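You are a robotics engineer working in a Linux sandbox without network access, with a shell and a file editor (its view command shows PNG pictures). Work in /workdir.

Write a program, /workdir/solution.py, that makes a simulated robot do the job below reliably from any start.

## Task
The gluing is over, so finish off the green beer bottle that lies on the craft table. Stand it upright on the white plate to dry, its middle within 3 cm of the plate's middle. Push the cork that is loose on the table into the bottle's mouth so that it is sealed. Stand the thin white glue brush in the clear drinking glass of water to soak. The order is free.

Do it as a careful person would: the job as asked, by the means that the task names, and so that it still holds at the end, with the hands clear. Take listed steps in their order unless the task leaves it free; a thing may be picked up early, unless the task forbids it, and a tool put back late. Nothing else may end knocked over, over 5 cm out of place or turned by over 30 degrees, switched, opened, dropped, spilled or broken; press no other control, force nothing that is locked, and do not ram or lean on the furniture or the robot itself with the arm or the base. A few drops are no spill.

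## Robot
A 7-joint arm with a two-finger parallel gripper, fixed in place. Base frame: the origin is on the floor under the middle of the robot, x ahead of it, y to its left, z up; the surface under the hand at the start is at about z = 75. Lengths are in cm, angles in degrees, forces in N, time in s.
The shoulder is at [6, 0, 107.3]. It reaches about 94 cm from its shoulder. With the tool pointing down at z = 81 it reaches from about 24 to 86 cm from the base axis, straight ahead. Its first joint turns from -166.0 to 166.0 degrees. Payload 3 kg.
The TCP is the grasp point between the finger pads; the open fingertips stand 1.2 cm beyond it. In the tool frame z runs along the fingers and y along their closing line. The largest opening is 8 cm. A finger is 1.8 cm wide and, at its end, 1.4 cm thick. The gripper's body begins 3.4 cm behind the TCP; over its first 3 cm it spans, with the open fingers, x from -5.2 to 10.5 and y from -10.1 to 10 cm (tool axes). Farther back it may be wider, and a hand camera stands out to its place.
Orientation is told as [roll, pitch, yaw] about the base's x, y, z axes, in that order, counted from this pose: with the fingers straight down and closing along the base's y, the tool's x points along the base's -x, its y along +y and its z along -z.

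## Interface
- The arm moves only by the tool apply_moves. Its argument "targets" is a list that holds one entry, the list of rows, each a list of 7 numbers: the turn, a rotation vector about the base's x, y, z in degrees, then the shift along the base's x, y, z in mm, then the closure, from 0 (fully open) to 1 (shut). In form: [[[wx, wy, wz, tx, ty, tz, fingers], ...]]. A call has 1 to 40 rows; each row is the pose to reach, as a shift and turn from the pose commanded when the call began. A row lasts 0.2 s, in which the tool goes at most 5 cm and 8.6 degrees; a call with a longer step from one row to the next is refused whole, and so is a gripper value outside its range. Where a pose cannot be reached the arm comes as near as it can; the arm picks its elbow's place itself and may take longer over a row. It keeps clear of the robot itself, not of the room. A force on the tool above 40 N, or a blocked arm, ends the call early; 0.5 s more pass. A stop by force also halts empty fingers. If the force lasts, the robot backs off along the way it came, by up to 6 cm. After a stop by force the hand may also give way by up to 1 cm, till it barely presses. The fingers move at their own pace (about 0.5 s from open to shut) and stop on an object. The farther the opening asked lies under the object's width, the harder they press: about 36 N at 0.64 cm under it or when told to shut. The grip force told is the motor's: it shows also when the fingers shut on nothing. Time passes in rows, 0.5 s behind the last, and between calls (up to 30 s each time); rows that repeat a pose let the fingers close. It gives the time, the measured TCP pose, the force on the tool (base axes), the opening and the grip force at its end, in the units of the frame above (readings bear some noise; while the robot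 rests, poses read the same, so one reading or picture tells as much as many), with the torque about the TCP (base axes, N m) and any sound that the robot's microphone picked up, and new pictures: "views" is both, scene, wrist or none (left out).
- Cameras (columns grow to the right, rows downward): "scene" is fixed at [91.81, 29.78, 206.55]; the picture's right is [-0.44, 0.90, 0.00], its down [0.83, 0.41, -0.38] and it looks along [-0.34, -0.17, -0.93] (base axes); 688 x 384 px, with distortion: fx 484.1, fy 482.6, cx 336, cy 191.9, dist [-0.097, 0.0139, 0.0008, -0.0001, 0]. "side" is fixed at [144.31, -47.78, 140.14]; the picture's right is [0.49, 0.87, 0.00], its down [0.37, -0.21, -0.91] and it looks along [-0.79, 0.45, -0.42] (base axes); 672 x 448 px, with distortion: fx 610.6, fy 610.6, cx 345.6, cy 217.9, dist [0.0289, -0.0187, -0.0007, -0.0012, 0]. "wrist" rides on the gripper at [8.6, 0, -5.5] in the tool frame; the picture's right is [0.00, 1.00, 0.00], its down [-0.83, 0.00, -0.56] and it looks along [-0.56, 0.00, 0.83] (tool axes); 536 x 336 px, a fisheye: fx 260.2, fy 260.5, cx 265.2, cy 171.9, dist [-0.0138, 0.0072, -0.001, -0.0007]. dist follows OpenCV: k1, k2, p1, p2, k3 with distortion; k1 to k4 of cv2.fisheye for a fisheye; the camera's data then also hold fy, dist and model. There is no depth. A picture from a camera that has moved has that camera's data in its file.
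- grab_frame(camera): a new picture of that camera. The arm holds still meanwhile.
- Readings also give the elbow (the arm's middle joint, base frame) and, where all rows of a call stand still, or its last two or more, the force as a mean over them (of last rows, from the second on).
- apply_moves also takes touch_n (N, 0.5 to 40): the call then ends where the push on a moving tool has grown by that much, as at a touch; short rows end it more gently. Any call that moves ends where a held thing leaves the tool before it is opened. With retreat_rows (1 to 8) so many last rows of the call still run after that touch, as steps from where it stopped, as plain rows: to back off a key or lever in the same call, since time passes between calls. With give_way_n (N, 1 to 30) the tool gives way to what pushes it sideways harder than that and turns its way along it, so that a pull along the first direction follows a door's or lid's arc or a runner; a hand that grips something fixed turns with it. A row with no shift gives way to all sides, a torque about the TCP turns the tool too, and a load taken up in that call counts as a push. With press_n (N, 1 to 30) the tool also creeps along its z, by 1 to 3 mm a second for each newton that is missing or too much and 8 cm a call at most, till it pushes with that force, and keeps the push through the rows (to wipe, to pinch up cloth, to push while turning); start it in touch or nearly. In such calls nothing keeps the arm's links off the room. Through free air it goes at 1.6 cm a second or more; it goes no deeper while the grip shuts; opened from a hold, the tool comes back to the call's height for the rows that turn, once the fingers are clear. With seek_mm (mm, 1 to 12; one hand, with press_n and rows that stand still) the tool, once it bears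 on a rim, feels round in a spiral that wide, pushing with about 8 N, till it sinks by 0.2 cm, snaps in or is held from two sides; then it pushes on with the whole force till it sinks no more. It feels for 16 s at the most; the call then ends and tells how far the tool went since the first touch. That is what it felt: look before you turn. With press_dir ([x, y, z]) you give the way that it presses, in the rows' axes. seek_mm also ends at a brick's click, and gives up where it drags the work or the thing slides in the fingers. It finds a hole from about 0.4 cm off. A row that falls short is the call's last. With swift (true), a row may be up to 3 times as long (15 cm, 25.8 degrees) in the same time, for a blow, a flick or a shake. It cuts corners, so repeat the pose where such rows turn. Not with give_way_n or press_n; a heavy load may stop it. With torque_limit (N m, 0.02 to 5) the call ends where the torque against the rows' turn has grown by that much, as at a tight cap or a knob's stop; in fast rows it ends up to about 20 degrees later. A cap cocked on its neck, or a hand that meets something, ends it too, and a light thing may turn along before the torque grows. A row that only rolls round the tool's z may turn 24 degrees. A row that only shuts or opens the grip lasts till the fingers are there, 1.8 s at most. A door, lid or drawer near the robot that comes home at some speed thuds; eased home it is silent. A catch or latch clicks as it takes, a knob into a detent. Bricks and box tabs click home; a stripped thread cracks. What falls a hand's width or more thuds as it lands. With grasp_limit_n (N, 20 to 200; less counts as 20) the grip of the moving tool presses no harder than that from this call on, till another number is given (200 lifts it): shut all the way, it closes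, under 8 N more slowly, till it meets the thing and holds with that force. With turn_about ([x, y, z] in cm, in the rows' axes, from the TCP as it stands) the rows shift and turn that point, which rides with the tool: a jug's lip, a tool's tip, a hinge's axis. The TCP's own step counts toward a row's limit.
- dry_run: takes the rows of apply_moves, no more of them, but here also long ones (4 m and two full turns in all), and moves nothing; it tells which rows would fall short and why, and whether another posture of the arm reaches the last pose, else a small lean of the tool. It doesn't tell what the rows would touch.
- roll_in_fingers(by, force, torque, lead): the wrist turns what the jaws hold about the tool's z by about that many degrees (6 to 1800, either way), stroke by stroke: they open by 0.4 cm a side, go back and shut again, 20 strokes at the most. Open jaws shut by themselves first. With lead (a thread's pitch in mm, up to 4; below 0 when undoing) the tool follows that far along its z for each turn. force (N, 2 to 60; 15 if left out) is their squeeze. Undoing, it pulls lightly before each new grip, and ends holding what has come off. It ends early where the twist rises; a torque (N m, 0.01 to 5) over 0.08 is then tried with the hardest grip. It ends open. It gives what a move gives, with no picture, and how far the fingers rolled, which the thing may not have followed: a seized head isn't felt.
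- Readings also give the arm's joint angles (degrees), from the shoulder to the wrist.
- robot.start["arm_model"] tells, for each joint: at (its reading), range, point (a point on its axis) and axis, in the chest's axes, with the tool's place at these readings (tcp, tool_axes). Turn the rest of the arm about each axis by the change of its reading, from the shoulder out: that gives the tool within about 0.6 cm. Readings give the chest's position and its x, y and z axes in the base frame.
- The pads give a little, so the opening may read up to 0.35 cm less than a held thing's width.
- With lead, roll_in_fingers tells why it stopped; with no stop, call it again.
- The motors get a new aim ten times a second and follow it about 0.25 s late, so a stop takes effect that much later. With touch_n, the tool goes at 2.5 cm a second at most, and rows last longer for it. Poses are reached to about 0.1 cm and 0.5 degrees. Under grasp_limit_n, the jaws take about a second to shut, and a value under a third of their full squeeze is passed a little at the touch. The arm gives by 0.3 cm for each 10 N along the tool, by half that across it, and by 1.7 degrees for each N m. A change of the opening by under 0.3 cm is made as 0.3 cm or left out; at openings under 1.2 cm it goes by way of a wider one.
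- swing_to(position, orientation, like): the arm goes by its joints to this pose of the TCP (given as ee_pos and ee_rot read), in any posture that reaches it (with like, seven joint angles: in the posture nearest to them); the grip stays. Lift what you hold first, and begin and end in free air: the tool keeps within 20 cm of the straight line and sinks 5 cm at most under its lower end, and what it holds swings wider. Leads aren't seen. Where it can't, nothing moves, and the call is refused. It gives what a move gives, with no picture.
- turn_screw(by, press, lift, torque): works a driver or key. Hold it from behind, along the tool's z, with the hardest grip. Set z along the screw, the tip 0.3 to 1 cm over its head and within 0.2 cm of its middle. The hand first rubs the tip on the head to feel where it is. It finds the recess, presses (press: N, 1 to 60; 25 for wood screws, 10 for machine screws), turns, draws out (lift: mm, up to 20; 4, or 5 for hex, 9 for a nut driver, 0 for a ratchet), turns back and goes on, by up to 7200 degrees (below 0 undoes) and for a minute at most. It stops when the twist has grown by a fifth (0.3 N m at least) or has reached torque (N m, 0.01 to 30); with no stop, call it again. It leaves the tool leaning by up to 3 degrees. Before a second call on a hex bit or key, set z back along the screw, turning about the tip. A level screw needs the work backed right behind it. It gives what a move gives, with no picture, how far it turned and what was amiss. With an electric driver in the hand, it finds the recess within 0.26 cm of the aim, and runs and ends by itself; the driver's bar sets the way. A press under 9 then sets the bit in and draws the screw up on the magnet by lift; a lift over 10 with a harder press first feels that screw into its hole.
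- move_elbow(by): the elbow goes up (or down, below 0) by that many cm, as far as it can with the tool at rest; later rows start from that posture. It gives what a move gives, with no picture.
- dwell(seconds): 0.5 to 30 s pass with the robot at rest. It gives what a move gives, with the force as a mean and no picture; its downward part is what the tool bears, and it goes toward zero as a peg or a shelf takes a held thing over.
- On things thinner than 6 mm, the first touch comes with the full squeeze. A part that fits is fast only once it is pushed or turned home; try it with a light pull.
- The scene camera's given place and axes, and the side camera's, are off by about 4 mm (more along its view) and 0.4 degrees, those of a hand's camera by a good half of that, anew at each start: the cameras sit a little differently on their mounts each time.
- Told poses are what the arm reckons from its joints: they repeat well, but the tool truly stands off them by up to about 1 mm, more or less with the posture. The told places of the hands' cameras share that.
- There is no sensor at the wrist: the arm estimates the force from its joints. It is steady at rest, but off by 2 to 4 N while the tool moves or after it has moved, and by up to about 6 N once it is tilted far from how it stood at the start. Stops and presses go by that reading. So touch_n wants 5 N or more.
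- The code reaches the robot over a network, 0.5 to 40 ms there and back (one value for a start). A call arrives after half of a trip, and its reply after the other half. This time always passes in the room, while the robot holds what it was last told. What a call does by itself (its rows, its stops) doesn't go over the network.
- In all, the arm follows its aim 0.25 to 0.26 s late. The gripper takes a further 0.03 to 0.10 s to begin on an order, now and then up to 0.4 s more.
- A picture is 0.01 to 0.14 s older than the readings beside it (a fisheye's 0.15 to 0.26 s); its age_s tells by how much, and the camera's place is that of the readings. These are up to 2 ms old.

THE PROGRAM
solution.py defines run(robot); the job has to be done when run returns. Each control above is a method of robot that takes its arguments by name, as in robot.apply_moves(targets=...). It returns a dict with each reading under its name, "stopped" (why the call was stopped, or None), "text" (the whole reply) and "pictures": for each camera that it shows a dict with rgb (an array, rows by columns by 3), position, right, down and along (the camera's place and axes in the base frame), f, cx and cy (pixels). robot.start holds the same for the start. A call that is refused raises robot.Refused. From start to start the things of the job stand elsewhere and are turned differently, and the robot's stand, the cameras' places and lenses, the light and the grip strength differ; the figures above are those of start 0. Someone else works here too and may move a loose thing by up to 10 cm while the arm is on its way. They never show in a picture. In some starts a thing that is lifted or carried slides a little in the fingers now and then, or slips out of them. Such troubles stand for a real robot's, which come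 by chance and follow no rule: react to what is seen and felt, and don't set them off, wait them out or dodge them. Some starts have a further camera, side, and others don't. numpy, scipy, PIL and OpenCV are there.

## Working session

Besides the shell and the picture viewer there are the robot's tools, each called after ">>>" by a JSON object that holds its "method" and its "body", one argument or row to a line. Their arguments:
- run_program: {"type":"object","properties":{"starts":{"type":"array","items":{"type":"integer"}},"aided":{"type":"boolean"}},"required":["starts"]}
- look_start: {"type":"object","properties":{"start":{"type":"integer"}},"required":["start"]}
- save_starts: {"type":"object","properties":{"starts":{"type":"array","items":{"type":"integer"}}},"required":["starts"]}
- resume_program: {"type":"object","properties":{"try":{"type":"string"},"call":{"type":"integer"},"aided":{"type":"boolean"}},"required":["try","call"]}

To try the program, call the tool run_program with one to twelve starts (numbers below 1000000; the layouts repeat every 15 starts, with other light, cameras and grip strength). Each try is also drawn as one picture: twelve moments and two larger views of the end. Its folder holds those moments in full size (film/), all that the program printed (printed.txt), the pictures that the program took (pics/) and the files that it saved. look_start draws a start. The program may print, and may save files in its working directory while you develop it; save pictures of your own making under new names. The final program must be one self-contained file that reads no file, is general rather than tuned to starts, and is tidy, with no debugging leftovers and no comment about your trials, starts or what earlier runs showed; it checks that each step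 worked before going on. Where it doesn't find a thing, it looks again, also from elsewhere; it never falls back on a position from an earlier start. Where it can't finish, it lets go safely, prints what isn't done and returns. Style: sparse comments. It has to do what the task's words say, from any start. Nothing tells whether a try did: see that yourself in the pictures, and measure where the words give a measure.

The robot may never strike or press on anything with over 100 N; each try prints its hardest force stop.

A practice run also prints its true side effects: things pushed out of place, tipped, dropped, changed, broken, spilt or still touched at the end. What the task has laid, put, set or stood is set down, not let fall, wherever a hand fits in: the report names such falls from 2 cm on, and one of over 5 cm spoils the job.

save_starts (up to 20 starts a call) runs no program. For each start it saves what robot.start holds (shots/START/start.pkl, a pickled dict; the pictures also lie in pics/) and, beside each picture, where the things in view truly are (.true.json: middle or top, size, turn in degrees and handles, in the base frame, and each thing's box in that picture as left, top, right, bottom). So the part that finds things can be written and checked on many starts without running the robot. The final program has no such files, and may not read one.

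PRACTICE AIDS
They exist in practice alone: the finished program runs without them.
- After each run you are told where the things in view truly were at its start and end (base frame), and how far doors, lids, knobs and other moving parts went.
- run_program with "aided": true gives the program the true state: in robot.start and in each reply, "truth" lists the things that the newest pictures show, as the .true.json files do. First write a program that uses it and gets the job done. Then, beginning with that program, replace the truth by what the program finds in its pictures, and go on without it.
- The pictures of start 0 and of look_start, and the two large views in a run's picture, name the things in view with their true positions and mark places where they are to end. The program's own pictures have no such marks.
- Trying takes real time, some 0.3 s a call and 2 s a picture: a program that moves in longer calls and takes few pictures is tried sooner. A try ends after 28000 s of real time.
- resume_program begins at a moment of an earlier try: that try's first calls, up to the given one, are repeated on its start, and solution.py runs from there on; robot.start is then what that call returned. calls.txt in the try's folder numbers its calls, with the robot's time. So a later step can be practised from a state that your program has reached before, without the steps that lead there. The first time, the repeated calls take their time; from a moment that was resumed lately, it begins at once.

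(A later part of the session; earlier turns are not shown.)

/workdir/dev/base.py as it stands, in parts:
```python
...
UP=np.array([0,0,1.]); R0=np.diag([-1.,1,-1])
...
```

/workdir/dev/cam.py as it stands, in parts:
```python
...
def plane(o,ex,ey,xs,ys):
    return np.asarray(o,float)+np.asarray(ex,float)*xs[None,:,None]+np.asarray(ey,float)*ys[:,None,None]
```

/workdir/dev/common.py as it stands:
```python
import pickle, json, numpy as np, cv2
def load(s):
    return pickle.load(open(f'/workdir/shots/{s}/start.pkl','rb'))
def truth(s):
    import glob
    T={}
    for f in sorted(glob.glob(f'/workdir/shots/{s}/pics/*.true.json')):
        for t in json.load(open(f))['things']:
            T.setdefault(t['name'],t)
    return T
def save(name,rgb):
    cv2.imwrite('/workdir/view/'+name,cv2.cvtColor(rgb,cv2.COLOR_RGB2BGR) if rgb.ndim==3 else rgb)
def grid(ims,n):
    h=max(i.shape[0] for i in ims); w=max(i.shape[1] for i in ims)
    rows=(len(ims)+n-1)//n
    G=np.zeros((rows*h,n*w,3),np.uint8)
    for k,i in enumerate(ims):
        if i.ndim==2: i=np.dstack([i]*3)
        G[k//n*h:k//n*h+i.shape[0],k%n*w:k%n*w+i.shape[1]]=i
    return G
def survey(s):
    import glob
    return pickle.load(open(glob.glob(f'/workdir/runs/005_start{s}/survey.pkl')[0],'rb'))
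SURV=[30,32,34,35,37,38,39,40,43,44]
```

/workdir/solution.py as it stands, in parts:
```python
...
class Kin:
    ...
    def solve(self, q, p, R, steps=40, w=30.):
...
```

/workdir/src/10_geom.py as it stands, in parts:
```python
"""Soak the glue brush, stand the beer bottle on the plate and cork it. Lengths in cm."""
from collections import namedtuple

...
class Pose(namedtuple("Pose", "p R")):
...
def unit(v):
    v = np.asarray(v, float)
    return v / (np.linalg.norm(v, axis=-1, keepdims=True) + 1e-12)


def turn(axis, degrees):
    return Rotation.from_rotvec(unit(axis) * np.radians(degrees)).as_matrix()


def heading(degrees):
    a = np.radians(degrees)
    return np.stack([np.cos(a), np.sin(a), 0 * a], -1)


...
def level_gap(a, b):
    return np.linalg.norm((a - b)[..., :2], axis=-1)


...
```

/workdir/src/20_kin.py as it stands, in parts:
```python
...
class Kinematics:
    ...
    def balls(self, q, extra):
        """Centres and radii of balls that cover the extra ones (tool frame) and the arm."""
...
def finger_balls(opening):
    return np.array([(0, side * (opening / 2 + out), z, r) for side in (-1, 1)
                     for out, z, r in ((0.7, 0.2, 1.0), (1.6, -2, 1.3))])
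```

View /workdir/view/m.png

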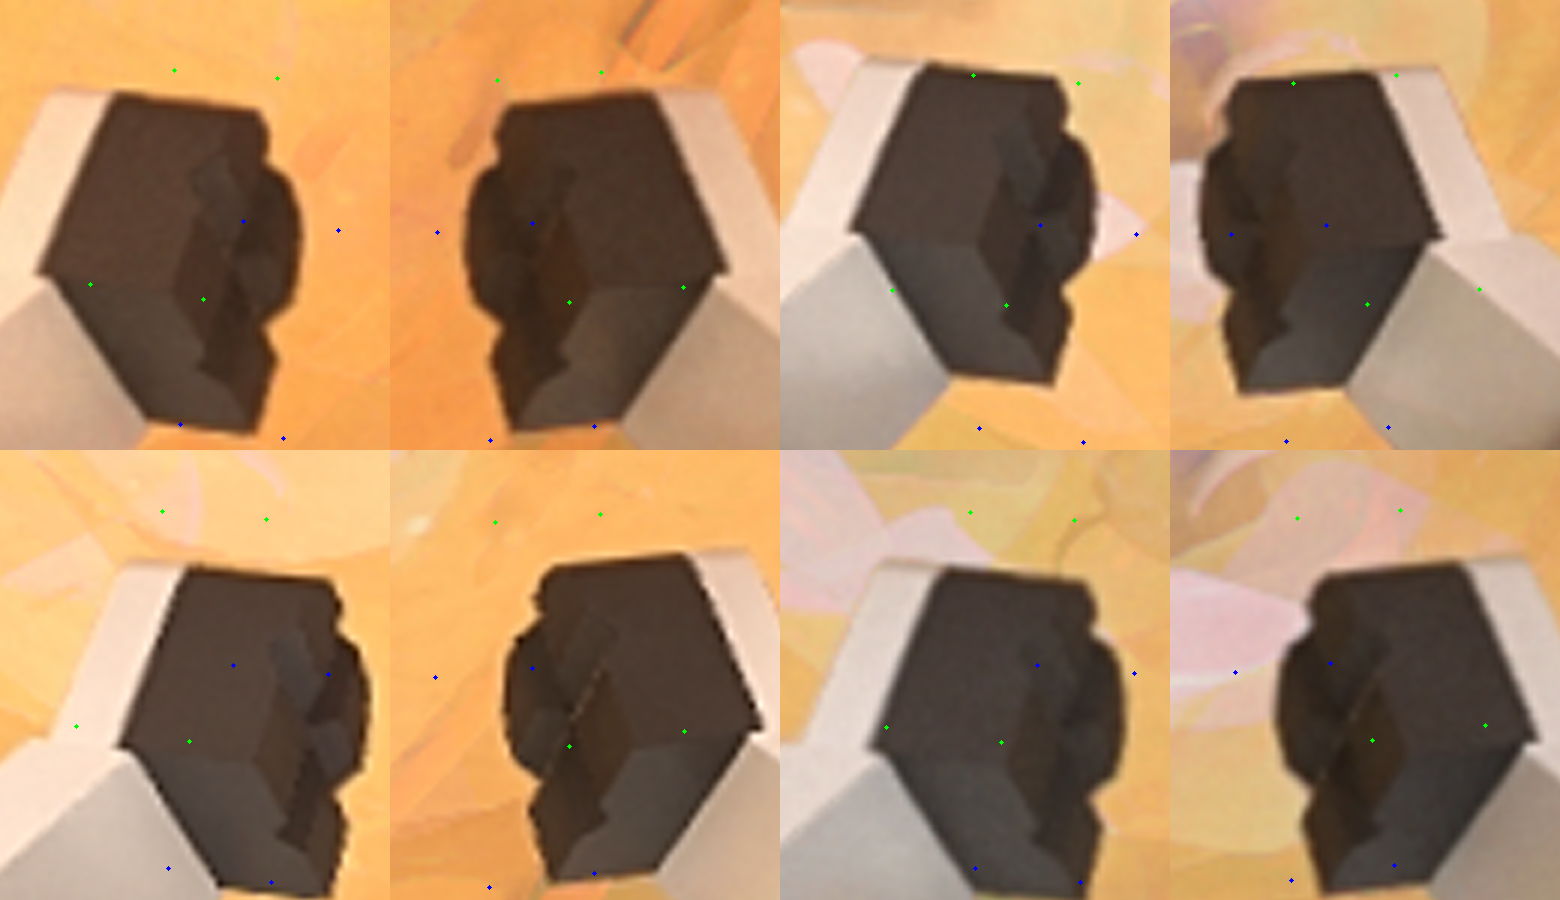

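```bash
cd /workdir/src; sed -i 's/^from collections import namedtuple/from collections import namedtuple\nfrom functools import cached_property/' 10_geom.py
cat > 30_view.py <<'E'
# ---------------------------------------------------------------- pictures

def disc(radius):
    return cv2.getStructuringElement(cv2.MORPH_ELLIPSE, (2 * radius + 1, 2 * radius + 1))


def ramp(x, zero, one):
    return np.clip((x - zero) / (one - zero), 0, 1).astype(np.float32)


class View:
    """One picture with its camera, and colour cues measured against the table's wood."""

    def __init__(self, picture):
        self.rgb = np.asarray(picture["rgb"])
        self.eye = np.array(picture["position"], float)
        self.axes = Rotation.from_matrix([picture["right"], picture["down"], picture["along"]]).as_matrix()
        self.focal = np.array([picture["f"], picture.get("fy", picture["f"])])
        self.centre = np.array([picture["cx"], picture["cy"]])
        self.dist = np.r_[picture.get("dist", []), np.zeros(5)][:5]
        self.fisheye = picture.get("model") == "fisheye"
        rows, columns = np.indices(self.rgb.shape[:2])
        off_centre = np.hypot(columns - self.centre[0], rows - self.centre[1]) / self.focal[0]
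        self.clear = (off_centre < (1.0 if self.fisheye else 9)).astype(np.float32)

    def project(self, points):
        x, y, z = np.moveaxis((points - self.eye) @ self.axes.T, -1, 0)
        d = self.dist
        if self.fisheye:
            r = np.hypot(x, y) + 1e-9
            t = np.arctan2(r, z).clip(0, 1.5)
            k = t * np.polyval([d[3], d[2], d[1], d[0], 1], t * t) / r
            return np.stack([x * k, y * k], -1) * self.focal + self.centre
        x, y = x / np.maximum(z, 1e-3), y / np.maximum(z, 1e-3)
        r2 = np.minimum(x * x + y * y, 2)
        k = np.polyval([d[4], d[1], d[0], 1], r2) + (2 * d[2] * y + 2 * d[3] * x).clip(-0.1, 0.1)
        return np.stack([x * k + d[3] * r2, y * k + d[2] * r2], -1) * self.focal + self.centre

    def ray(self, pixel):
        def direction(xy):
            return unit(np.r_[xy, 1] @ self.axes)
        return direction(optimize.least_squares(lambda xy: self.project(self.eye + direction(xy)) - pixel,
                                                (pixel - self.centre) / self.focal).x)

    def read(self, cue, pixels):
        image = getattr(self, cue)
        at = [pixels[..., 1], pixels[..., 0]]
        if image.ndim == 3:
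            return np.stack([ndimage.map_coordinates(plane, at, order=1) for plane in image], -1)
        return ndimage.map_coordinates(image, at, order=1)

    def hide(self, centres, radii):
        """Mark what lies behind these balls as unseen."""
        for centre, radius in zip(centres, radii):
            sight = unit(centre - self.eye)
            if sight @ self.axes[2] > 0.2:
                u = unit(np.cross(sight, self.axes[1]))
                ring = centre + radius * heading(np.arange(0, 360, 20.0))[:, :2] @ [u, np.cross(sight, u)]
                cv2.fillPoly(self.clear, [self.project(ring).clip(-5000, 5000).astype(np.int32)], 0)

    @cached_property
    def colour(self):
        """Log brightness, redness and yellowness; all are zero on the bare table."""
        rgb = cv2.GaussianBlur(self.rgb.astype(np.float32), (0, 0), 0.6) + 8
        r, g, b = np.moveaxis(rgb, -1, 0)
        woody = (g > 100) & (r > 1.15 * g) & (r < 1.6 * g) & (b > 0.45 * g) & (b < 0.68 * g)
        wood = np.median(rgb[woody], 0) if woody.mean() > 0.03 else np.float32([240, 178, 103])
        r, g, b = np.moveaxis(np.log(rgb / wood), -1, 0)
        return np.stack([g, r - g, g - b])

    @cached_property
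    def wood(self):
        light, red, yellow = (cv2.GaussianBlur(c, (0, 0), 0.8) for c in self.colour)
        mask = (light > -0.7) & (red > -0.24) & (red < 0.16) & (np.abs(yellow) < 0.14)
        return cv2.morphologyEx(mask.astype(np.float32), cv2.MORPH_OPEN, disc(4))

    @cached_property
    def green(self):
        _, red, yellow = self.colour
        return cv2.morphologyEx(ramp(red, -0.25, -0.5) * ramp(yellow, -0.65, -0.5), cv2.MORPH_CLOSE, disc(3))

    @cached_property
    def pale(self):
        return ramp(self.colour[2], 0, -0.55) * ramp(self.colour[1], -0.6, -0.45)

    @cached_property
    def dark(self):
        return ramp(self.colour[0], 0.2, -1.2)

    @cached_property
    def ruddy(self):
        _, red, yellow = self.colour
        return ramp(red - 0.4 * yellow, -0.05, 0.25)

    @cached_property
    def dark_line(self):
        return ramp(cv2.morphologyEx(self.colour[0], cv2.MORPH_BLACKHAT, disc(3)), 0, 0.7)


# Middles of the open finger pads as the hand's camera sees them, tool frame.
PADS = np.array([[0.0, -4.45, 0.27], [0.0, 4.45, 0.27]])


def locate_hand_camera(views, pose):
    """The camera's place in the tool frame, from where the pads show; None if they do not."""
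    view = views[-1]
    bright = np.percentile([v.rgb.max(2) for v in views], 75, axis=0)
    _, _, stats, middles = cv2.connectedComponentsWithStats((bright < 0.52 * np.median(bright)).astype(np.uint8))
    lhs, rhs = np.zeros((3, 3)), np.zeros(3)
    for pad in PADS:
        miss = np.linalg.norm(middles - view.project(pose.p + pose.R @ pad), axis=1)
        miss[(stats[:, 4] < 1100) | (stats[:, 4] > 2200)] = np.inf
        if miss.min() > 30:
            return None
        ray = view.ray(middles[miss.argmin()]) @ pose.R
        across = np.eye(3) - np.outer(ray, ray)
        lhs, rhs = lhs + across, rhs + across @ pad
    return np.linalg.solve(lhs, rhs)


E
cat > ../dev/build.sh <<'E'
#!/bin/bash
cd /workdir; cat src/[0-9]*.py > dev/sol.py
if [ "$1" = final ]; then cp dev/sol.py solution.py; else cat dev/sol.py dev/debug.py $1 > solution.py; fi
E
chmod +x ../dev/build.sh; touch ../dev/debug.py; ../dev/build.sh; cd ../dev; python3 - <<'E'
from common import *
from sol import *
o=[]
for s in SURV:
    V=[v for v in survey(s)['views'] if v['cam']=='wrist']
    vs=[View(v['pic']) for v in V]
    e=locate_hand_camera(vs,Pose(V[-1]['p'],V[-1]['R'])); e2=locate_hand_camera(vs[4:],Pose(V[-1]['p'],V[-1]['R']));e3=locate_hand_camera(vs[:6],Pose(V[5]['p'],V[5]['R']))
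    print(s,e,e2,e3); o.append(e)
print(np.mean(o,0),np.std(o,0))
E
```

```text
30 [ 8.13329454  0.08007025 -5.08230856] [ 8.1348704   0.08068636 -5.08454356] [ 8.134487    0.07267394 -5.07691593]
32 [ 8.79765495 -0.04603475 -5.98487555] [ 8.80217702 -0.04356011 -5.98920939] [ 8.77212222 -0.06987778 -6.00523853]
34 [ 8.46647757 -0.13031016 -5.57941176] [ 8.47264984 -0.1268318  -5.58523138] [ 8.44807478 -0.13226995 -5.5880515 ]
35 [ 8.52270698  0.20377311 -5.63800194] [ 8.52534092  0.20517254 -5.64029541] [ 8.51473478  0.21632122 -5.63879092]
37 [ 8.32990697 -0.17751068 -5.50779084] [ 8.33935237 -0.17542177 -5.51629833] [ 8.3220909  -0.18627041 -5.4971228 ]
38 [ 8.35577011 -0.06894325 -5.56271896] [ 8.35454696 -0.06823944 -5.55891202] [ 8.39576261 -0.05251987 -5.56165964]
39 [ 8.43822606 -0.33047425 -5.18512162] [ 8.44110911 -0.3307609  -5.18749369] [ 8.43621372 -0.33392767 -5.18333063]
40 [ 8.24486375  0.04094193 -5.32491141] [ 8.25358752  0.04352297 -5.33127286] [ 8.23900502  0.01550754 -5.31442774]
43 [ 8.33690871 -0.2087858  -5.04036062] [ 8.34481742 -0.20680452 -5.04699907] [ 8.32562607 -0.19638072 -5.04862759]
44 [ 8.45532129 -0.16624159 -5.43281115] [ 8.45885541 -0.16557967 -5.4372887 ] [ 8.45655263 -0.18338248 -5.41790582]
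[ 8.40811309 -0.08035152 -5.43383124] [0.16956358 0.14861072 0.27216165]
```

```bash
cd /workdir/dev; cat >> common.py <<'E'
def pic(run,name):
    import glob
    f=glob.glob(f'/workdir/runs/{run}*/pics/{name}*.png')[0]
    p=json.load(open(f[:-4]+'.json')); p['rgb']=cv2.imread(f)[...,::-1].copy(); return p
E
cat > t2.py <<'E'
from common import *
from sol import *
from cam import plane
M=Rotation.from_matrix([[0,1,0],[-.8271,0,-.562],[-.562,0,.8271]]).as_matrix()
def pose(v):
    R=v.axes.T@M; return Pose(v.eye-R@[8.5,-.07,-5.41],R)
vs=[View(pic('002',n)) for n in('000_w','007','009','011','014','030')]
e=locate_hand_camera(vs,pose(vs[-1])); print(e)
def V(run,n):
    v=View(pic(run,n)); P=pose(v); v.eye=P.p+P.R@e; return v
def show(v,o,a,ts,rs,k):
    o=np.array(o,float);n=unit(np.cross(v.eye-o,a))
    uv=v.project(plane(o,a,n,np.arange(*ts,1/k),np.arange(-rs,rs,1/k))).astype(np.float32)
    im=cv2.remap(v.rgb,uv[...,0],uv[...,1],cv2.INTER_CUBIC)
    g=cv2.remap(v.green,uv[...,0],uv[...,1],cv2.INTER_LINEAR)
    for x in range(*ts): cv2.line(im,((x-ts[0])*k,0),((x-ts[0])*k,8 if x%5 else 20),(0,0,255))
    for y in range(-rs,rs): cv2.line(im,(0,(y+rs)*k),(10,(y+rs)*k),(0,0,255))
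    return im,g
if __name__=='__main__':
    a=heading(122); o=np.array([41.4,14,78.75])-13.9*a
    ims=[]
    for v,oo,aa in[(V('002','011'),o,a),(V('002','030'),o,a),(V('002','014'),o,a),(V('002','033'),o,a),(V('004','073'),[65.4,26,75.4],UP),(V('004','071'),[65.4,26,75.4],UP)]:
        im,g=show(v,oo,aa,(-2,30),5,25); ims.append(im)
        print((g.sum(0)[::25]/50).round(2).tolist().__repr__().replace('0000000','').replace('9999999','')[:0],' '.join(f'{x:.2f}' for x in g.sum(0)[50::25]/50))
    B=grid(ims,2)
    ims=[show(V('004',n),[88,5,75],UP,(-1,4),2,80)[0] for n in('058','061','063')]
    save('m.png',np.vstack([B,grid(ims,4)]))
E
python3 t2.py
```

```text
[ 8.20289887  0.13296808 -5.40951718]
 2.70 2.97 3.00 2.75 2.72 2.78 2.84 2.90 3.02 3.06 3.07 3.06 3.02 2.88 2.63 2.89 2.99 2.47 2.37 2.02 1.20 1.16 1.33 1.92 1.70 1.46 0.91 0.70 0.24 0.00
 2.23 2.33 2.42 2.42 2.43 2.38 2.34 2.01 1.75 1.98 2.47 2.63 2.85 2.96 2.86 3.09 3.08 2.80 2.25 1.90 1.58 1.61 1.75 1.84 1.68 1.51 0.32 0.66 0.00 0.00
 2.39 2.65 2.76 2.77 2.76 2.84 2.73 2.72 2.72 2.91 2.99 2.92 3.01 3.08 3.15 3.18 2.86 2.45 2.31 1.95 1.67 0.62 1.60 1.86 0.00 0.00 0.00 0.00 0.00 0.00
 0.00 0.00 0.00 0.00 0.00 0.00 0.00 0.00 0.00 0.00 0.00 0.00 0.00 0.00 0.15 2.63 1.99 1.69 1.82 1.73 2.06 2.00 1.93 1.83 1.56 0.67 0.61 0.54 0.00 0.00
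 0.00 0.00 0.00 0.00 0.00 0.00 0.02 0.97 1.91 2.35 2.48 2.86 3.10 3.25 3.22 3.20 3.08 2.58 1.92 1.62 1.62 1.60 1.63 1.52 1.25 0.64 0.38 0.78 0.87 0.00
 0.00 0.00 0.00 0.00 0.00 0.00 0.00 0.00 2.47 2.69 2.96 3.13 3.26 3.27 3.22 3.13 2.94 2.26 1.54 1.43 1.49 1.60 1.58 1.52 1.14 0.79 0.27 0.71 0.98 0.00
```

View /workdir/view/m.png

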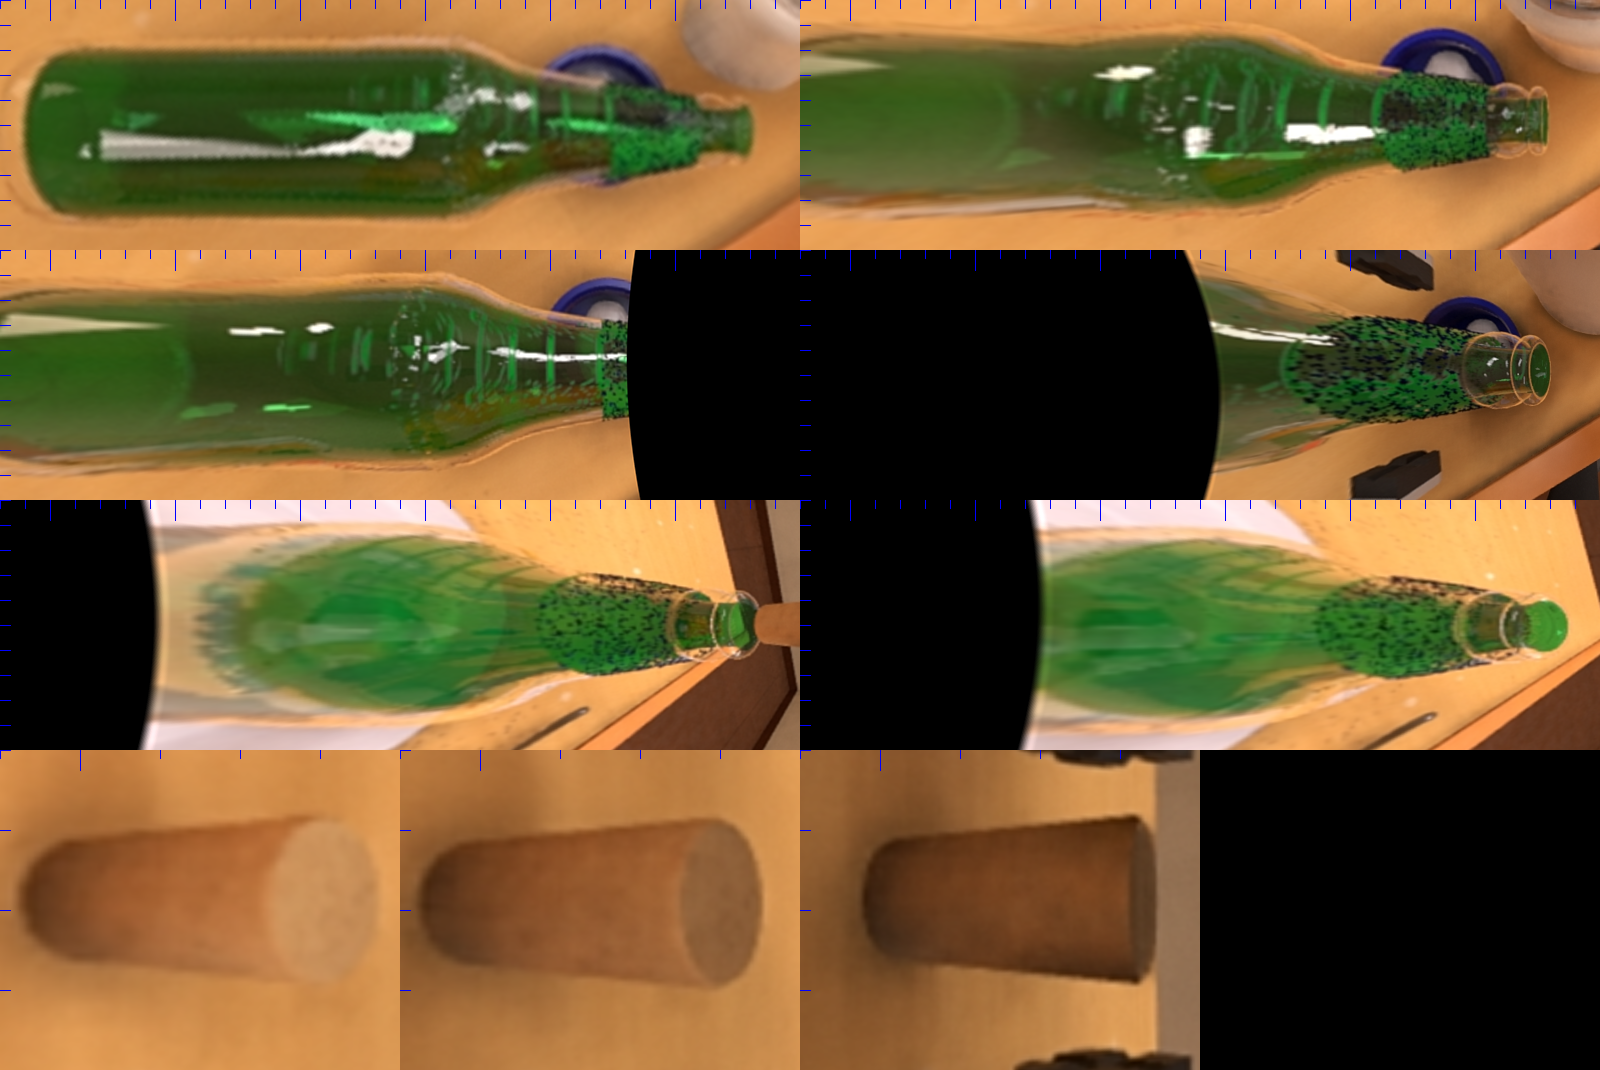

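```bash
cd /workdir/src; python3 - <<'E'
s=open('30_view.py').read()
s=s.replace("""        return cv2.morphologyEx(ramp(red, -0.25, -0.5) * ramp(yellow, -0.65, -0.5), cv2.MORPH_CLOSE, disc(3))
""","""        green = ramp(red - 0.4 * np.minimum(yellow, 0), -0.08, -0.4) * ramp(yellow, -0.65, -0.5)
        return cv2.morphologyEx(green, cv2.MORPH_CLOSE, disc(3))
""")
s=s.replace("""    @cached_property
    def dark_line(self):""","""    @cached_property
    def pale_line(self):
        return np.minimum(cv2.morphologyEx(self.pale, cv2.MORPH_TOPHAT, disc(8)), 0.5)

    @cached_property
    def dark_line(self):""")
open('30_view.py','w').write(s)
E
cat > 40_find.py <<'E'
# ---------------------------------------------------------------- finding things

class Thing(namedtuple("Thing", "foot axis score", defaults=(1.0,))):
    """A round thing: the middle of its foot, and the way from there to its head."""

    def at(self, t):
        return self.foot + t * self.axis

    def seen_from(self, pose):
        return Thing((self.foot - pose.p) @ pose.R, self.axis @ pose.R, self.score)

    def carried_to(self, pose):
        return Thing(pose.p + pose.R @ self.foot, pose.R @ self.axis, self.score)

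    @property
    def upright(self):
        return self.axis[2] > 0.95


class Outline:
    """The visible edge of a round thing, and the cue that is higher inside each piece of it.

    Sides are (cue, points, t0, r0, t1, r1); rims are (cue, points, t, r, dr/dt, facing).
    """
    CONTRAST = {"green": 0.6, "pale": 0.4, "dark": 0.4, "ruddy": 0.3, "dark_line": 0.5, "colour": 0.3}

    def __init__(self, sides=(), rims=()):
        rows, cues = [], []
        for cue, n, t0, r0, t1, r1 in sides:
            rows += [(t0 + k * (t1 - t0), r0 + k * (r1 - r0), (r1 - r0) / (t1 - t0), side, 0, 0)
                     for k in (np.arange(n) + 0.5) / n for side in (-1, 1)]
            cues += [cue] * 2 * n
        for cue, n, t, r, slope, facing in rims:
            rows += [(t, r, slope, 0, facing, 2 * np.pi * (k + 0.5) / n) for k in range(n)]
            cues += [cue] * n
        self.t, self.r, self.slope, self.side, self.facing, self.phase = np.array(rows).T
        self.cues = {cue: np.array(cues) == cue for cue in cues}
        self.middle = (self.t.min() + self.t.max()) / 2

    def trace(self, eye, feet, axes):
        """Edge points, their outward normals and whether they show, for many placings at once."""
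        axes, to_eye = axes[:, None], (eye - feet)[:, None]
        height = (to_eye * axes).sum(-1)
        across = to_eye - height[..., None] * axes
        distance, u = np.linalg.norm(across, axis=-1), unit(across)
        v = np.cross(axes, u)
        graze = (self.r + self.slope * (height - self.t)) / (distance + 1e-6)
        on_side = self.side != 0
        phase = np.where(on_side, self.side * np.arccos(graze.clip(-1, 1)), self.phase)[..., None]
        radial = np.cos(phase) * u + np.sin(phase) * v
        points = feet[:, None] + self.t[:, None] * axes + self.r[:, None] * radial
        wall, cap, sight = radial - self.slope[:, None] * axes, self.facing[:, None] * axes, eye - points
        wall_seen, cap_seen = (wall * sight).sum(-1, keepdims=True), (cap * sight).sum(-1, keepdims=True)
        normals = np.where(on_side[:, None], wall, wall * np.abs(cap_seen) + cap * np.abs(wall_seen))
        return points, unit(normals), np.where(on_side, np.abs(graze) < 0.9, (wall_seen * cap_seen)[..., 0] < 0)

    def match(self, views, feet, axes, slack):
        """How well each placing agrees with the pictures, up to 1."""
        total, count = 0.0, 0.15 * len(self.t)
        for view in views:
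            points, normals, shown = self.trace(view.eye, feet, axes)
            pixel = np.linalg.norm(points - view.eye, axis=-1, keepdims=True) / view.focal[0]
            reach = np.hypot(slack, 1.3 * pixel)
            inner = view.project(points - np.minimum(reach, self.r[:, None]) * normals)
            outer = view.project(points + reach * normals)
            weight = shown * view.read("clear", inner) * view.read("clear", outer)
            count = count + weight.sum(1)
            for cue, part in self.cues.items():
                inside, outside = view.read(cue, inner[:, part]), view.read(cue, outer[:, part])
                if cue == "colour":
                    step = np.linalg.norm((inside - outside) * [1, 2.5, 1.5], axis=-1)
                elif cue == "dark_line":
                    step = view.read(cue, view.project(points[:, part])) - (inside + outside) / 4
                else:
                    step = inside - outside
                total = total + (weight[:, part] * np.tanh(step / self.CONTRAST[cue])).sum(1)
        return total / count

    def fit(self, views, thing, shifts, turns=(), span=1.0, fine=0.03, pull=0.0):
        """Slide and turn a thing, along and about the given axes, till its edge fits the pictures."""
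        rng = np.random.default_rng(0)
        shifts, turns = np.reshape(shifts, (-1, 3)), np.reshape(turns, (-1, 3)) / max(np.ptp(self.t) / 2, 1)

        def placings(x):
            axes = Rotation.from_rotvec(x[:, len(shifts):] @ turns).apply(thing.axis)
            return thing.at(self.middle) + x[:, :len(shifts)] @ shifts - self.middle * axes, axes

        best, spread = np.zeros(len(shifts) + len(turns)), span
        while spread > fine:
            steps = rng.normal(size=(12 * len(best), len(best))) * spread
            x = best + np.r_[steps, -steps, 0 * steps[:1]]
            score = self.match(views, *placings(x), spread * 0.7) - pull * (x * x).sum(1)
            best, spread = x[np.argsort(score)[-4:]].mean(0), spread * 0.72
        feet, axes = placings(best[None])
        return Thing(feet[0], axes[0], float(self.match(views, feet, axes, 0.08 * self.r.mean())[0]))


BOTTLE_LENGTH, BOTTLE_RADIUS = 27.8, 3.75
BRUSH_LENGTH, BRUSH_RADIUS = 18.3, 0.4
CORK_LENGTH, CORK_RADIUS = 3.2, 0.92
GLASS_HEIGHT, GLASS_RADIUS, GLASS_FLOOR = 10.0, 3.4, 0.9
PLATE_HEIGHT, PLATE_RADIUS, PLATE_FLOOR = 2.2, 11.65, 0.35

BOTTLE = Outline([("green", 9, 1, 3.2, 16, 3.25), ("green", 3, 16.5, 3.2, 19.5, 2.0),
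                  ("green", 2, 19.5, 2.0, 22.2, 1.65), ("green", 3, 22.5, 1.9, 25.4, 1.5),
                  ("green", 2, 26, 0.85, 27.8, 0.9)],
                 [("green", 14, 0.8, 3.1, 0, -1), ("green", 8, BOTTLE_LENGTH, 0.92, 0, 1)])
NECK = Outline([("green", 6, 22.5, 1.9, 25.4, 1.5), ("green", 5, 26.3, 0.85, 27.8, 0.9)],
               [("green", 24, BOTTLE_LENGTH, 0.95, 0, 1)])
BRUSH = Outline([("dark", 5, 0.5, 0.3, 4.6, 0.3), ("pale", 5, 4.9, 0.33, 10, 0.4),
                 ("pale", 8, 10, 0.4, BRUSH_LENGTH, 0.18)])
CORK_HUE = Outline([("ruddy", 6, 0, 0.75, CORK_LENGTH, 1.07)],
                   [("ruddy", 12, 0, 0.73, 0.1, -1), ("ruddy", 16, CORK_LENGTH, 1.05, 0.1, 1)])
CORK = Outline([("colour", 12, 0.1, 0.76, 3.1, 1.06)],
               [("colour", 20, 0, 0.72, 0.1, -1), ("colour", 24, CORK_LENGTH, 1.04, 0.1, 1)])
GLASS = Outline(rims=[("dark_line", 48, GLASS_HEIGHT, GLASS_RADIUS, 50, 1)])
PLATE = Outline(rims=[("pale", 48, PLATE_HEIGHT, PLATE_RADIUS, 50, 1)])
LEVEL = np.eye(3)[:2]


class Search:
    """Looks for the things of the job in some pictures, within a box on the table."""
    CELL = 0.33

    def __init__(self, views, low, high):
        self.views = views
        x, y = (np.arange(low[i], high[i], self.CELL) for i in (0, 1))
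        self.grid = np.stack(np.meshgrid(x, y, [TABLE], indexing="ij"), -1)[:, :, 0]

    @classmethod
    def around(cls, views, p, radius):
        return cls(views, p - radius, p + radius)

    def plan(self, cue, height):
        """The cue, averaged over the pictures, on a level plane above the table."""
        total, count = 0.0, 0.0
        for view in self.views:
            pixels = view.project(self.grid + height * UP)
            weight = view.read("clear", pixels) * (1.0 if view.fisheye else 0.5)
            total, count = total + weight * view.read(cue, pixels), count + weight
        usual = np.median(total[count > 0.1] / count[count > 0.1]) if (count > 0.1).any() else 0
        return ((total + 0.3 * usual) / (count + 0.3)).astype(np.float32)

    def spots(self, plan, pattern, size, count, yaws=(0.0,)):
        """Best places and yaws for pattern(along, across), which gives inside and outside masks."""
        k = np.arange(-int(size / self.CELL), int(size / self.CELL) + 1) * self.CELL
        offsets = np.stack(np.meshgrid(k, k, indexing="ij"), -1)
        responses = []
        for yaw in yaws:
            inside, outside = pattern(offsets @ heading(yaw)[:2], offsets @ heading(yaw + 90)[:2])
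            responses.append(cv2.filter2D(plan, -1, inside / inside.sum() - outside / outside.sum()))
        response, which = np.max(responses, 0), np.argmax(responses, 0)
        for _ in range(count):
            cell = np.unravel_index(response.argmax(), response.shape)
            yield self.grid[cell], yaws[which[cell]]
            response[level_gap(self.grid, self.grid[cell]) < max(size * 0.7, 2)] = -1

    def round_spots(self, plan, inner, outer, border, count):
        def ring(a, b):
            r = np.hypot(a, b)
            return (r >= inner) & (r < outer), (r > outer + 0.3) & (r < outer + border)
        return [p for p, _ in self.spots(plan, ring, outer + border, count)]

    def long_spots(self, plan, length, width, count):
        def bar(a, b):
            within = np.abs(a) < length / 2
            return within & (np.abs(b) < width / 2), within & (np.abs(np.abs(b) - width / 2 - 1) < 0.5)
        for p, yaw in self.spots(plan, bar, np.hypot(length, width + 3) / 2, count, np.arange(0, 180, 4.0)):
            yield p, heading(yaw)
            yield p, -heading(yaw)

    def facing(self, p):
        """The nearest pictures that show this place."""
        near = p + np.r_[[0 * UP], 5 * LEVEL, -5 * LEVEL]
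        views = [v for v in self.views if v.read("clear", v.project(near)).sum() > 1.5] or self.views
        return sorted(views, key=lambda v: np.linalg.norm(v.eye - p) / v.focal[0])[:5]

    @staticmethod
    def best(things, least):
        return max((t for t in things if t.score > least), key=lambda t: t.score, default=None)

    def plate(self):
        spots = self.round_spots(self.plan("pale", PLATE_HEIGHT), 7, PLATE_RADIUS, 2, 2)
        return self.best((PLATE.fit(self.views, Thing(p, UP), LEVEL) for p in spots), 0.55)

    def glass(self):
        spots = self.round_spots(self.plan("dark_line", GLASS_HEIGHT), GLASS_RADIUS - 0.25, GLASS_RADIUS + 0.25, 1, 5)
        return self.best((GLASS.fit(self.facing(p + GLASS_HEIGHT * UP), Thing(p, UP), LEVEL, span=0.3)
                          for p in spots), 0.2)

    def bottle(self):
        found = []
        for p, axis in self.long_spots(self.plan("green", BOTTLE_RADIUS), 18, 6, 2):
            middle = p + BOTTLE_RADIUS * UP
            found.append(BOTTLE.fit(self.facing(middle), Thing(middle - 9.5 * axis, axis), LEVEL, UP, span=1.5))
        for p in self.round_spots(self.plan("green", 14), 0, 3, 2, 2):
            found.append(BOTTLE.fit(self.facing(p + 14 * UP), Thing(p + 0.2 * UP, UP), LEVEL, span=1.5))
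        return self.best(found, 0.25)

    def brush(self):
        found = []
        for p, axis in self.long_spots(self.plan("pale_line", BRUSH_RADIUS), 15, 0.7, 3):
            middle = p + BRUSH_RADIUS * UP
            found.append(BRUSH.fit(self.facing(middle), Thing(middle - 9.5 * axis, axis),
                                   [4 * axis, np.cross(axis, UP)], UP, span=0.35))
        return self.best(found, 0.3)

    def corks(self):
        """Places that may hold the cork, likeliest first."""
        found = []
        for p in self.round_spots(self.plan("ruddy", 1.8), 0, 0.9, 1.6, 10):
            found.append(CORK_HUE.fit(self.facing(p), Thing(p, UP), LEVEL, span=0.5, fine=0.1))
        return sorted(found, key=lambda t: -t.score)


E
cd ../dev; ./build.sh; cat >> common.py <<'E'
def sviews(s):
    import sol
    S=survey(s); K=sol.Kinematics(S['start']); out=[]; T={}
    for v in S['views']:
        w=sol.View(v['pic']); w.pose=sol.Pose(v['p'],v['R']); w.cam=v['cam']; out.append(w)
        for t in v['truth']:
            if 'centre' in t: T[t['name']]=t
        if w.fisheye:
            B=sol.finger_balls(8); w.hide(v['p']+B[:,:3]@v['R'].T,B[:,3]+.7); w.clear[290:]=0
        else:
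            c,r=K.balls(np.radians(v['q']),sol.finger_balls(8)); w.hide(c[0],r+1.5)
    W=[w for w in out if w.fisheye]; e=sol.locate_hand_camera(W,W[-1].pose)
    for w in W: w.told=w.eye; w.eye=w.pose.p+w.pose.R@e
    for t in S['start']['truth']:
        if t['name']=='plate' and 'top' in t: T['plate']={'centre':t['top'],'size':[23.3,23.3,2.2],'foot_top_z':[75,77.2]}
    if 'bottle cork' not in T:
        b=T['beer bottle']; T['bottle cork']={'centre':(np.array(b['centre'])+sol.turn(sol.UP,b['yaw']+148)@[46.6,-9,-2.1]).round(1).tolist()}
    return out,T,K
E
cat > t3.py <<'E'
from common import *
from sol import *
import time
def best(things,least):
    things=sorted(things,key=lambda t:-t.score); print('('+' '.join(f'{t.score:.2f}' for t in things[:3])+')',end=' '); return things[0]
Search.best=staticmethod(best)
for s in SURV:
    V,T,K=sviews(s); t0=time.time()
    S=Search([v for v in V if v.cam!='side'],*(([-30,25],[65,100]) if s==38 else ([0,-80],[100,55])))
    print(s,end=' ')
    for n,f,t in[('plate',S.plate,0),('rinsing glass',S.glass,0),('beer bottle',S.bottle,13.9),('glue brush',S.brush,9.15)]:
        r=f(); print(n[-5:],(r.at(t)-T[n]['centre'])[:2].round(2),end=' ')
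    c=S.corks(); r=best(c,0); print((r.foot-T['bottle cork']['centre'])[:2].round(2),round(time.time()-t0,1))
E
python3 t3.py
```

```text
30 (0.86 0.48) plate [-0.13 -0.15] (0.35 0.33 0.22) glass [-0.09 -0.22] (0.59 0.38 0.29) ottle [-0.    0.01] (0.50 0.50 0.43) brush [-0.2  -0.35] (0.56 0.49 0.49) [-0.14  0.1 ] 3.1
32 (0.95 0.61) plate [-0.17 -0.42] (0.42 0.37 0.32) glass [-0.08 -0.06] (0.65 0.40 0.32) ottle [-0.19  0.06] (0.55 0.55 0.55) brush [-0.14 -0.54] (0.57 0.54 0.50) [-69.13  -6.82] 3.0
34 (0.95 0.57) plate [-0.12 -0.36] (0.56 0.31 0.22) glass [-0.07 -0.07] (0.73 0.41 0.33) ottle [-0.1  0.1] (0.72 0.65 0.65) brush [-0.12 -0.5 ] (0.42 0.38 0.37) [-49.84  34.92] 2.9
35 (0.95 0.59) plate [-0.18 -0.1 ] (0.39 0.37 0.25) glass [0.18 0.08] (0.68 0.39 0.32) ottle [0.05 0.15] (0.69 0.69 0.69) brush [-0.12 -0.37] (0.51 0.42 0.36) [-61.26  -9.65] 2.9
37 (0.96 0.57) plate [-0.19 -0.22] (0.36 0.32 0.15) glass [ 0.05 -0.12] (0.64 0.39 0.31) ottle [-0.13  0.28] (0.55 0.55 0.55) brush [-0.35 -0.04] (0.52 0.49 0.46) [-60.65 -19.76] 2.9
38 (0.87 0.12) plate [ 0.09 -0.2 ] (0.28 0.23 0.20) glass [ 28.34 -45.96] (0.62 0.40 0.26) ottle [ 0.44 -0.43] (0.68 0.67 0.65) brush [ 0.72 -0.36] (0.46 0.45 0.44) [50.14 23.36] 2.3
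39 (0.85 0.47) plate [-0.4   0.06] (0.60 0.26 0.19) glass [-0.13 -0.03] (0.72 0.33 0.27) ottle [-0.02  0.12] (0.71 0.71 0.71) brush [-0.34 -0.12] (0.55 0.41 0.37) [-61.98  25.04] 2.8
40 (0.96 0.12) plate [-0.09  0.08] (0.35 0.24 0.23) glass [-0.04 -0.04] (0.73 0.41 0.36) ottle [0.15 0.01] (0.65 0.65 0.63) brush [-0.45 -0.19] (0.47 0.46 0.44) [-21.05  49.09] 2.8
43 (0.93 0.59) plate [-0.41 -0.34] (0.38 0.28 0.20) glass [-0.03 -0.  ] (0.69 0.30 0.30) ottle [-0.08  0.02] (0.49 0.49 0.49) brush [-0.32  0.08] (0.49 0.49 0.49) [-70.48 -19.38] 2.9
44 (0.96 0.26) plate [-0.09  0.1 ] (0.52 0.37 0.33) glass [0.07 0.  ] (0.74 0.41 0.40) ottle [-0.1   0.29] (0.72 0.72 0.70) brush [-0.17 -0.1 ] (0.51 0.42 0.42) [-63.59 -21.89] 2.7
```

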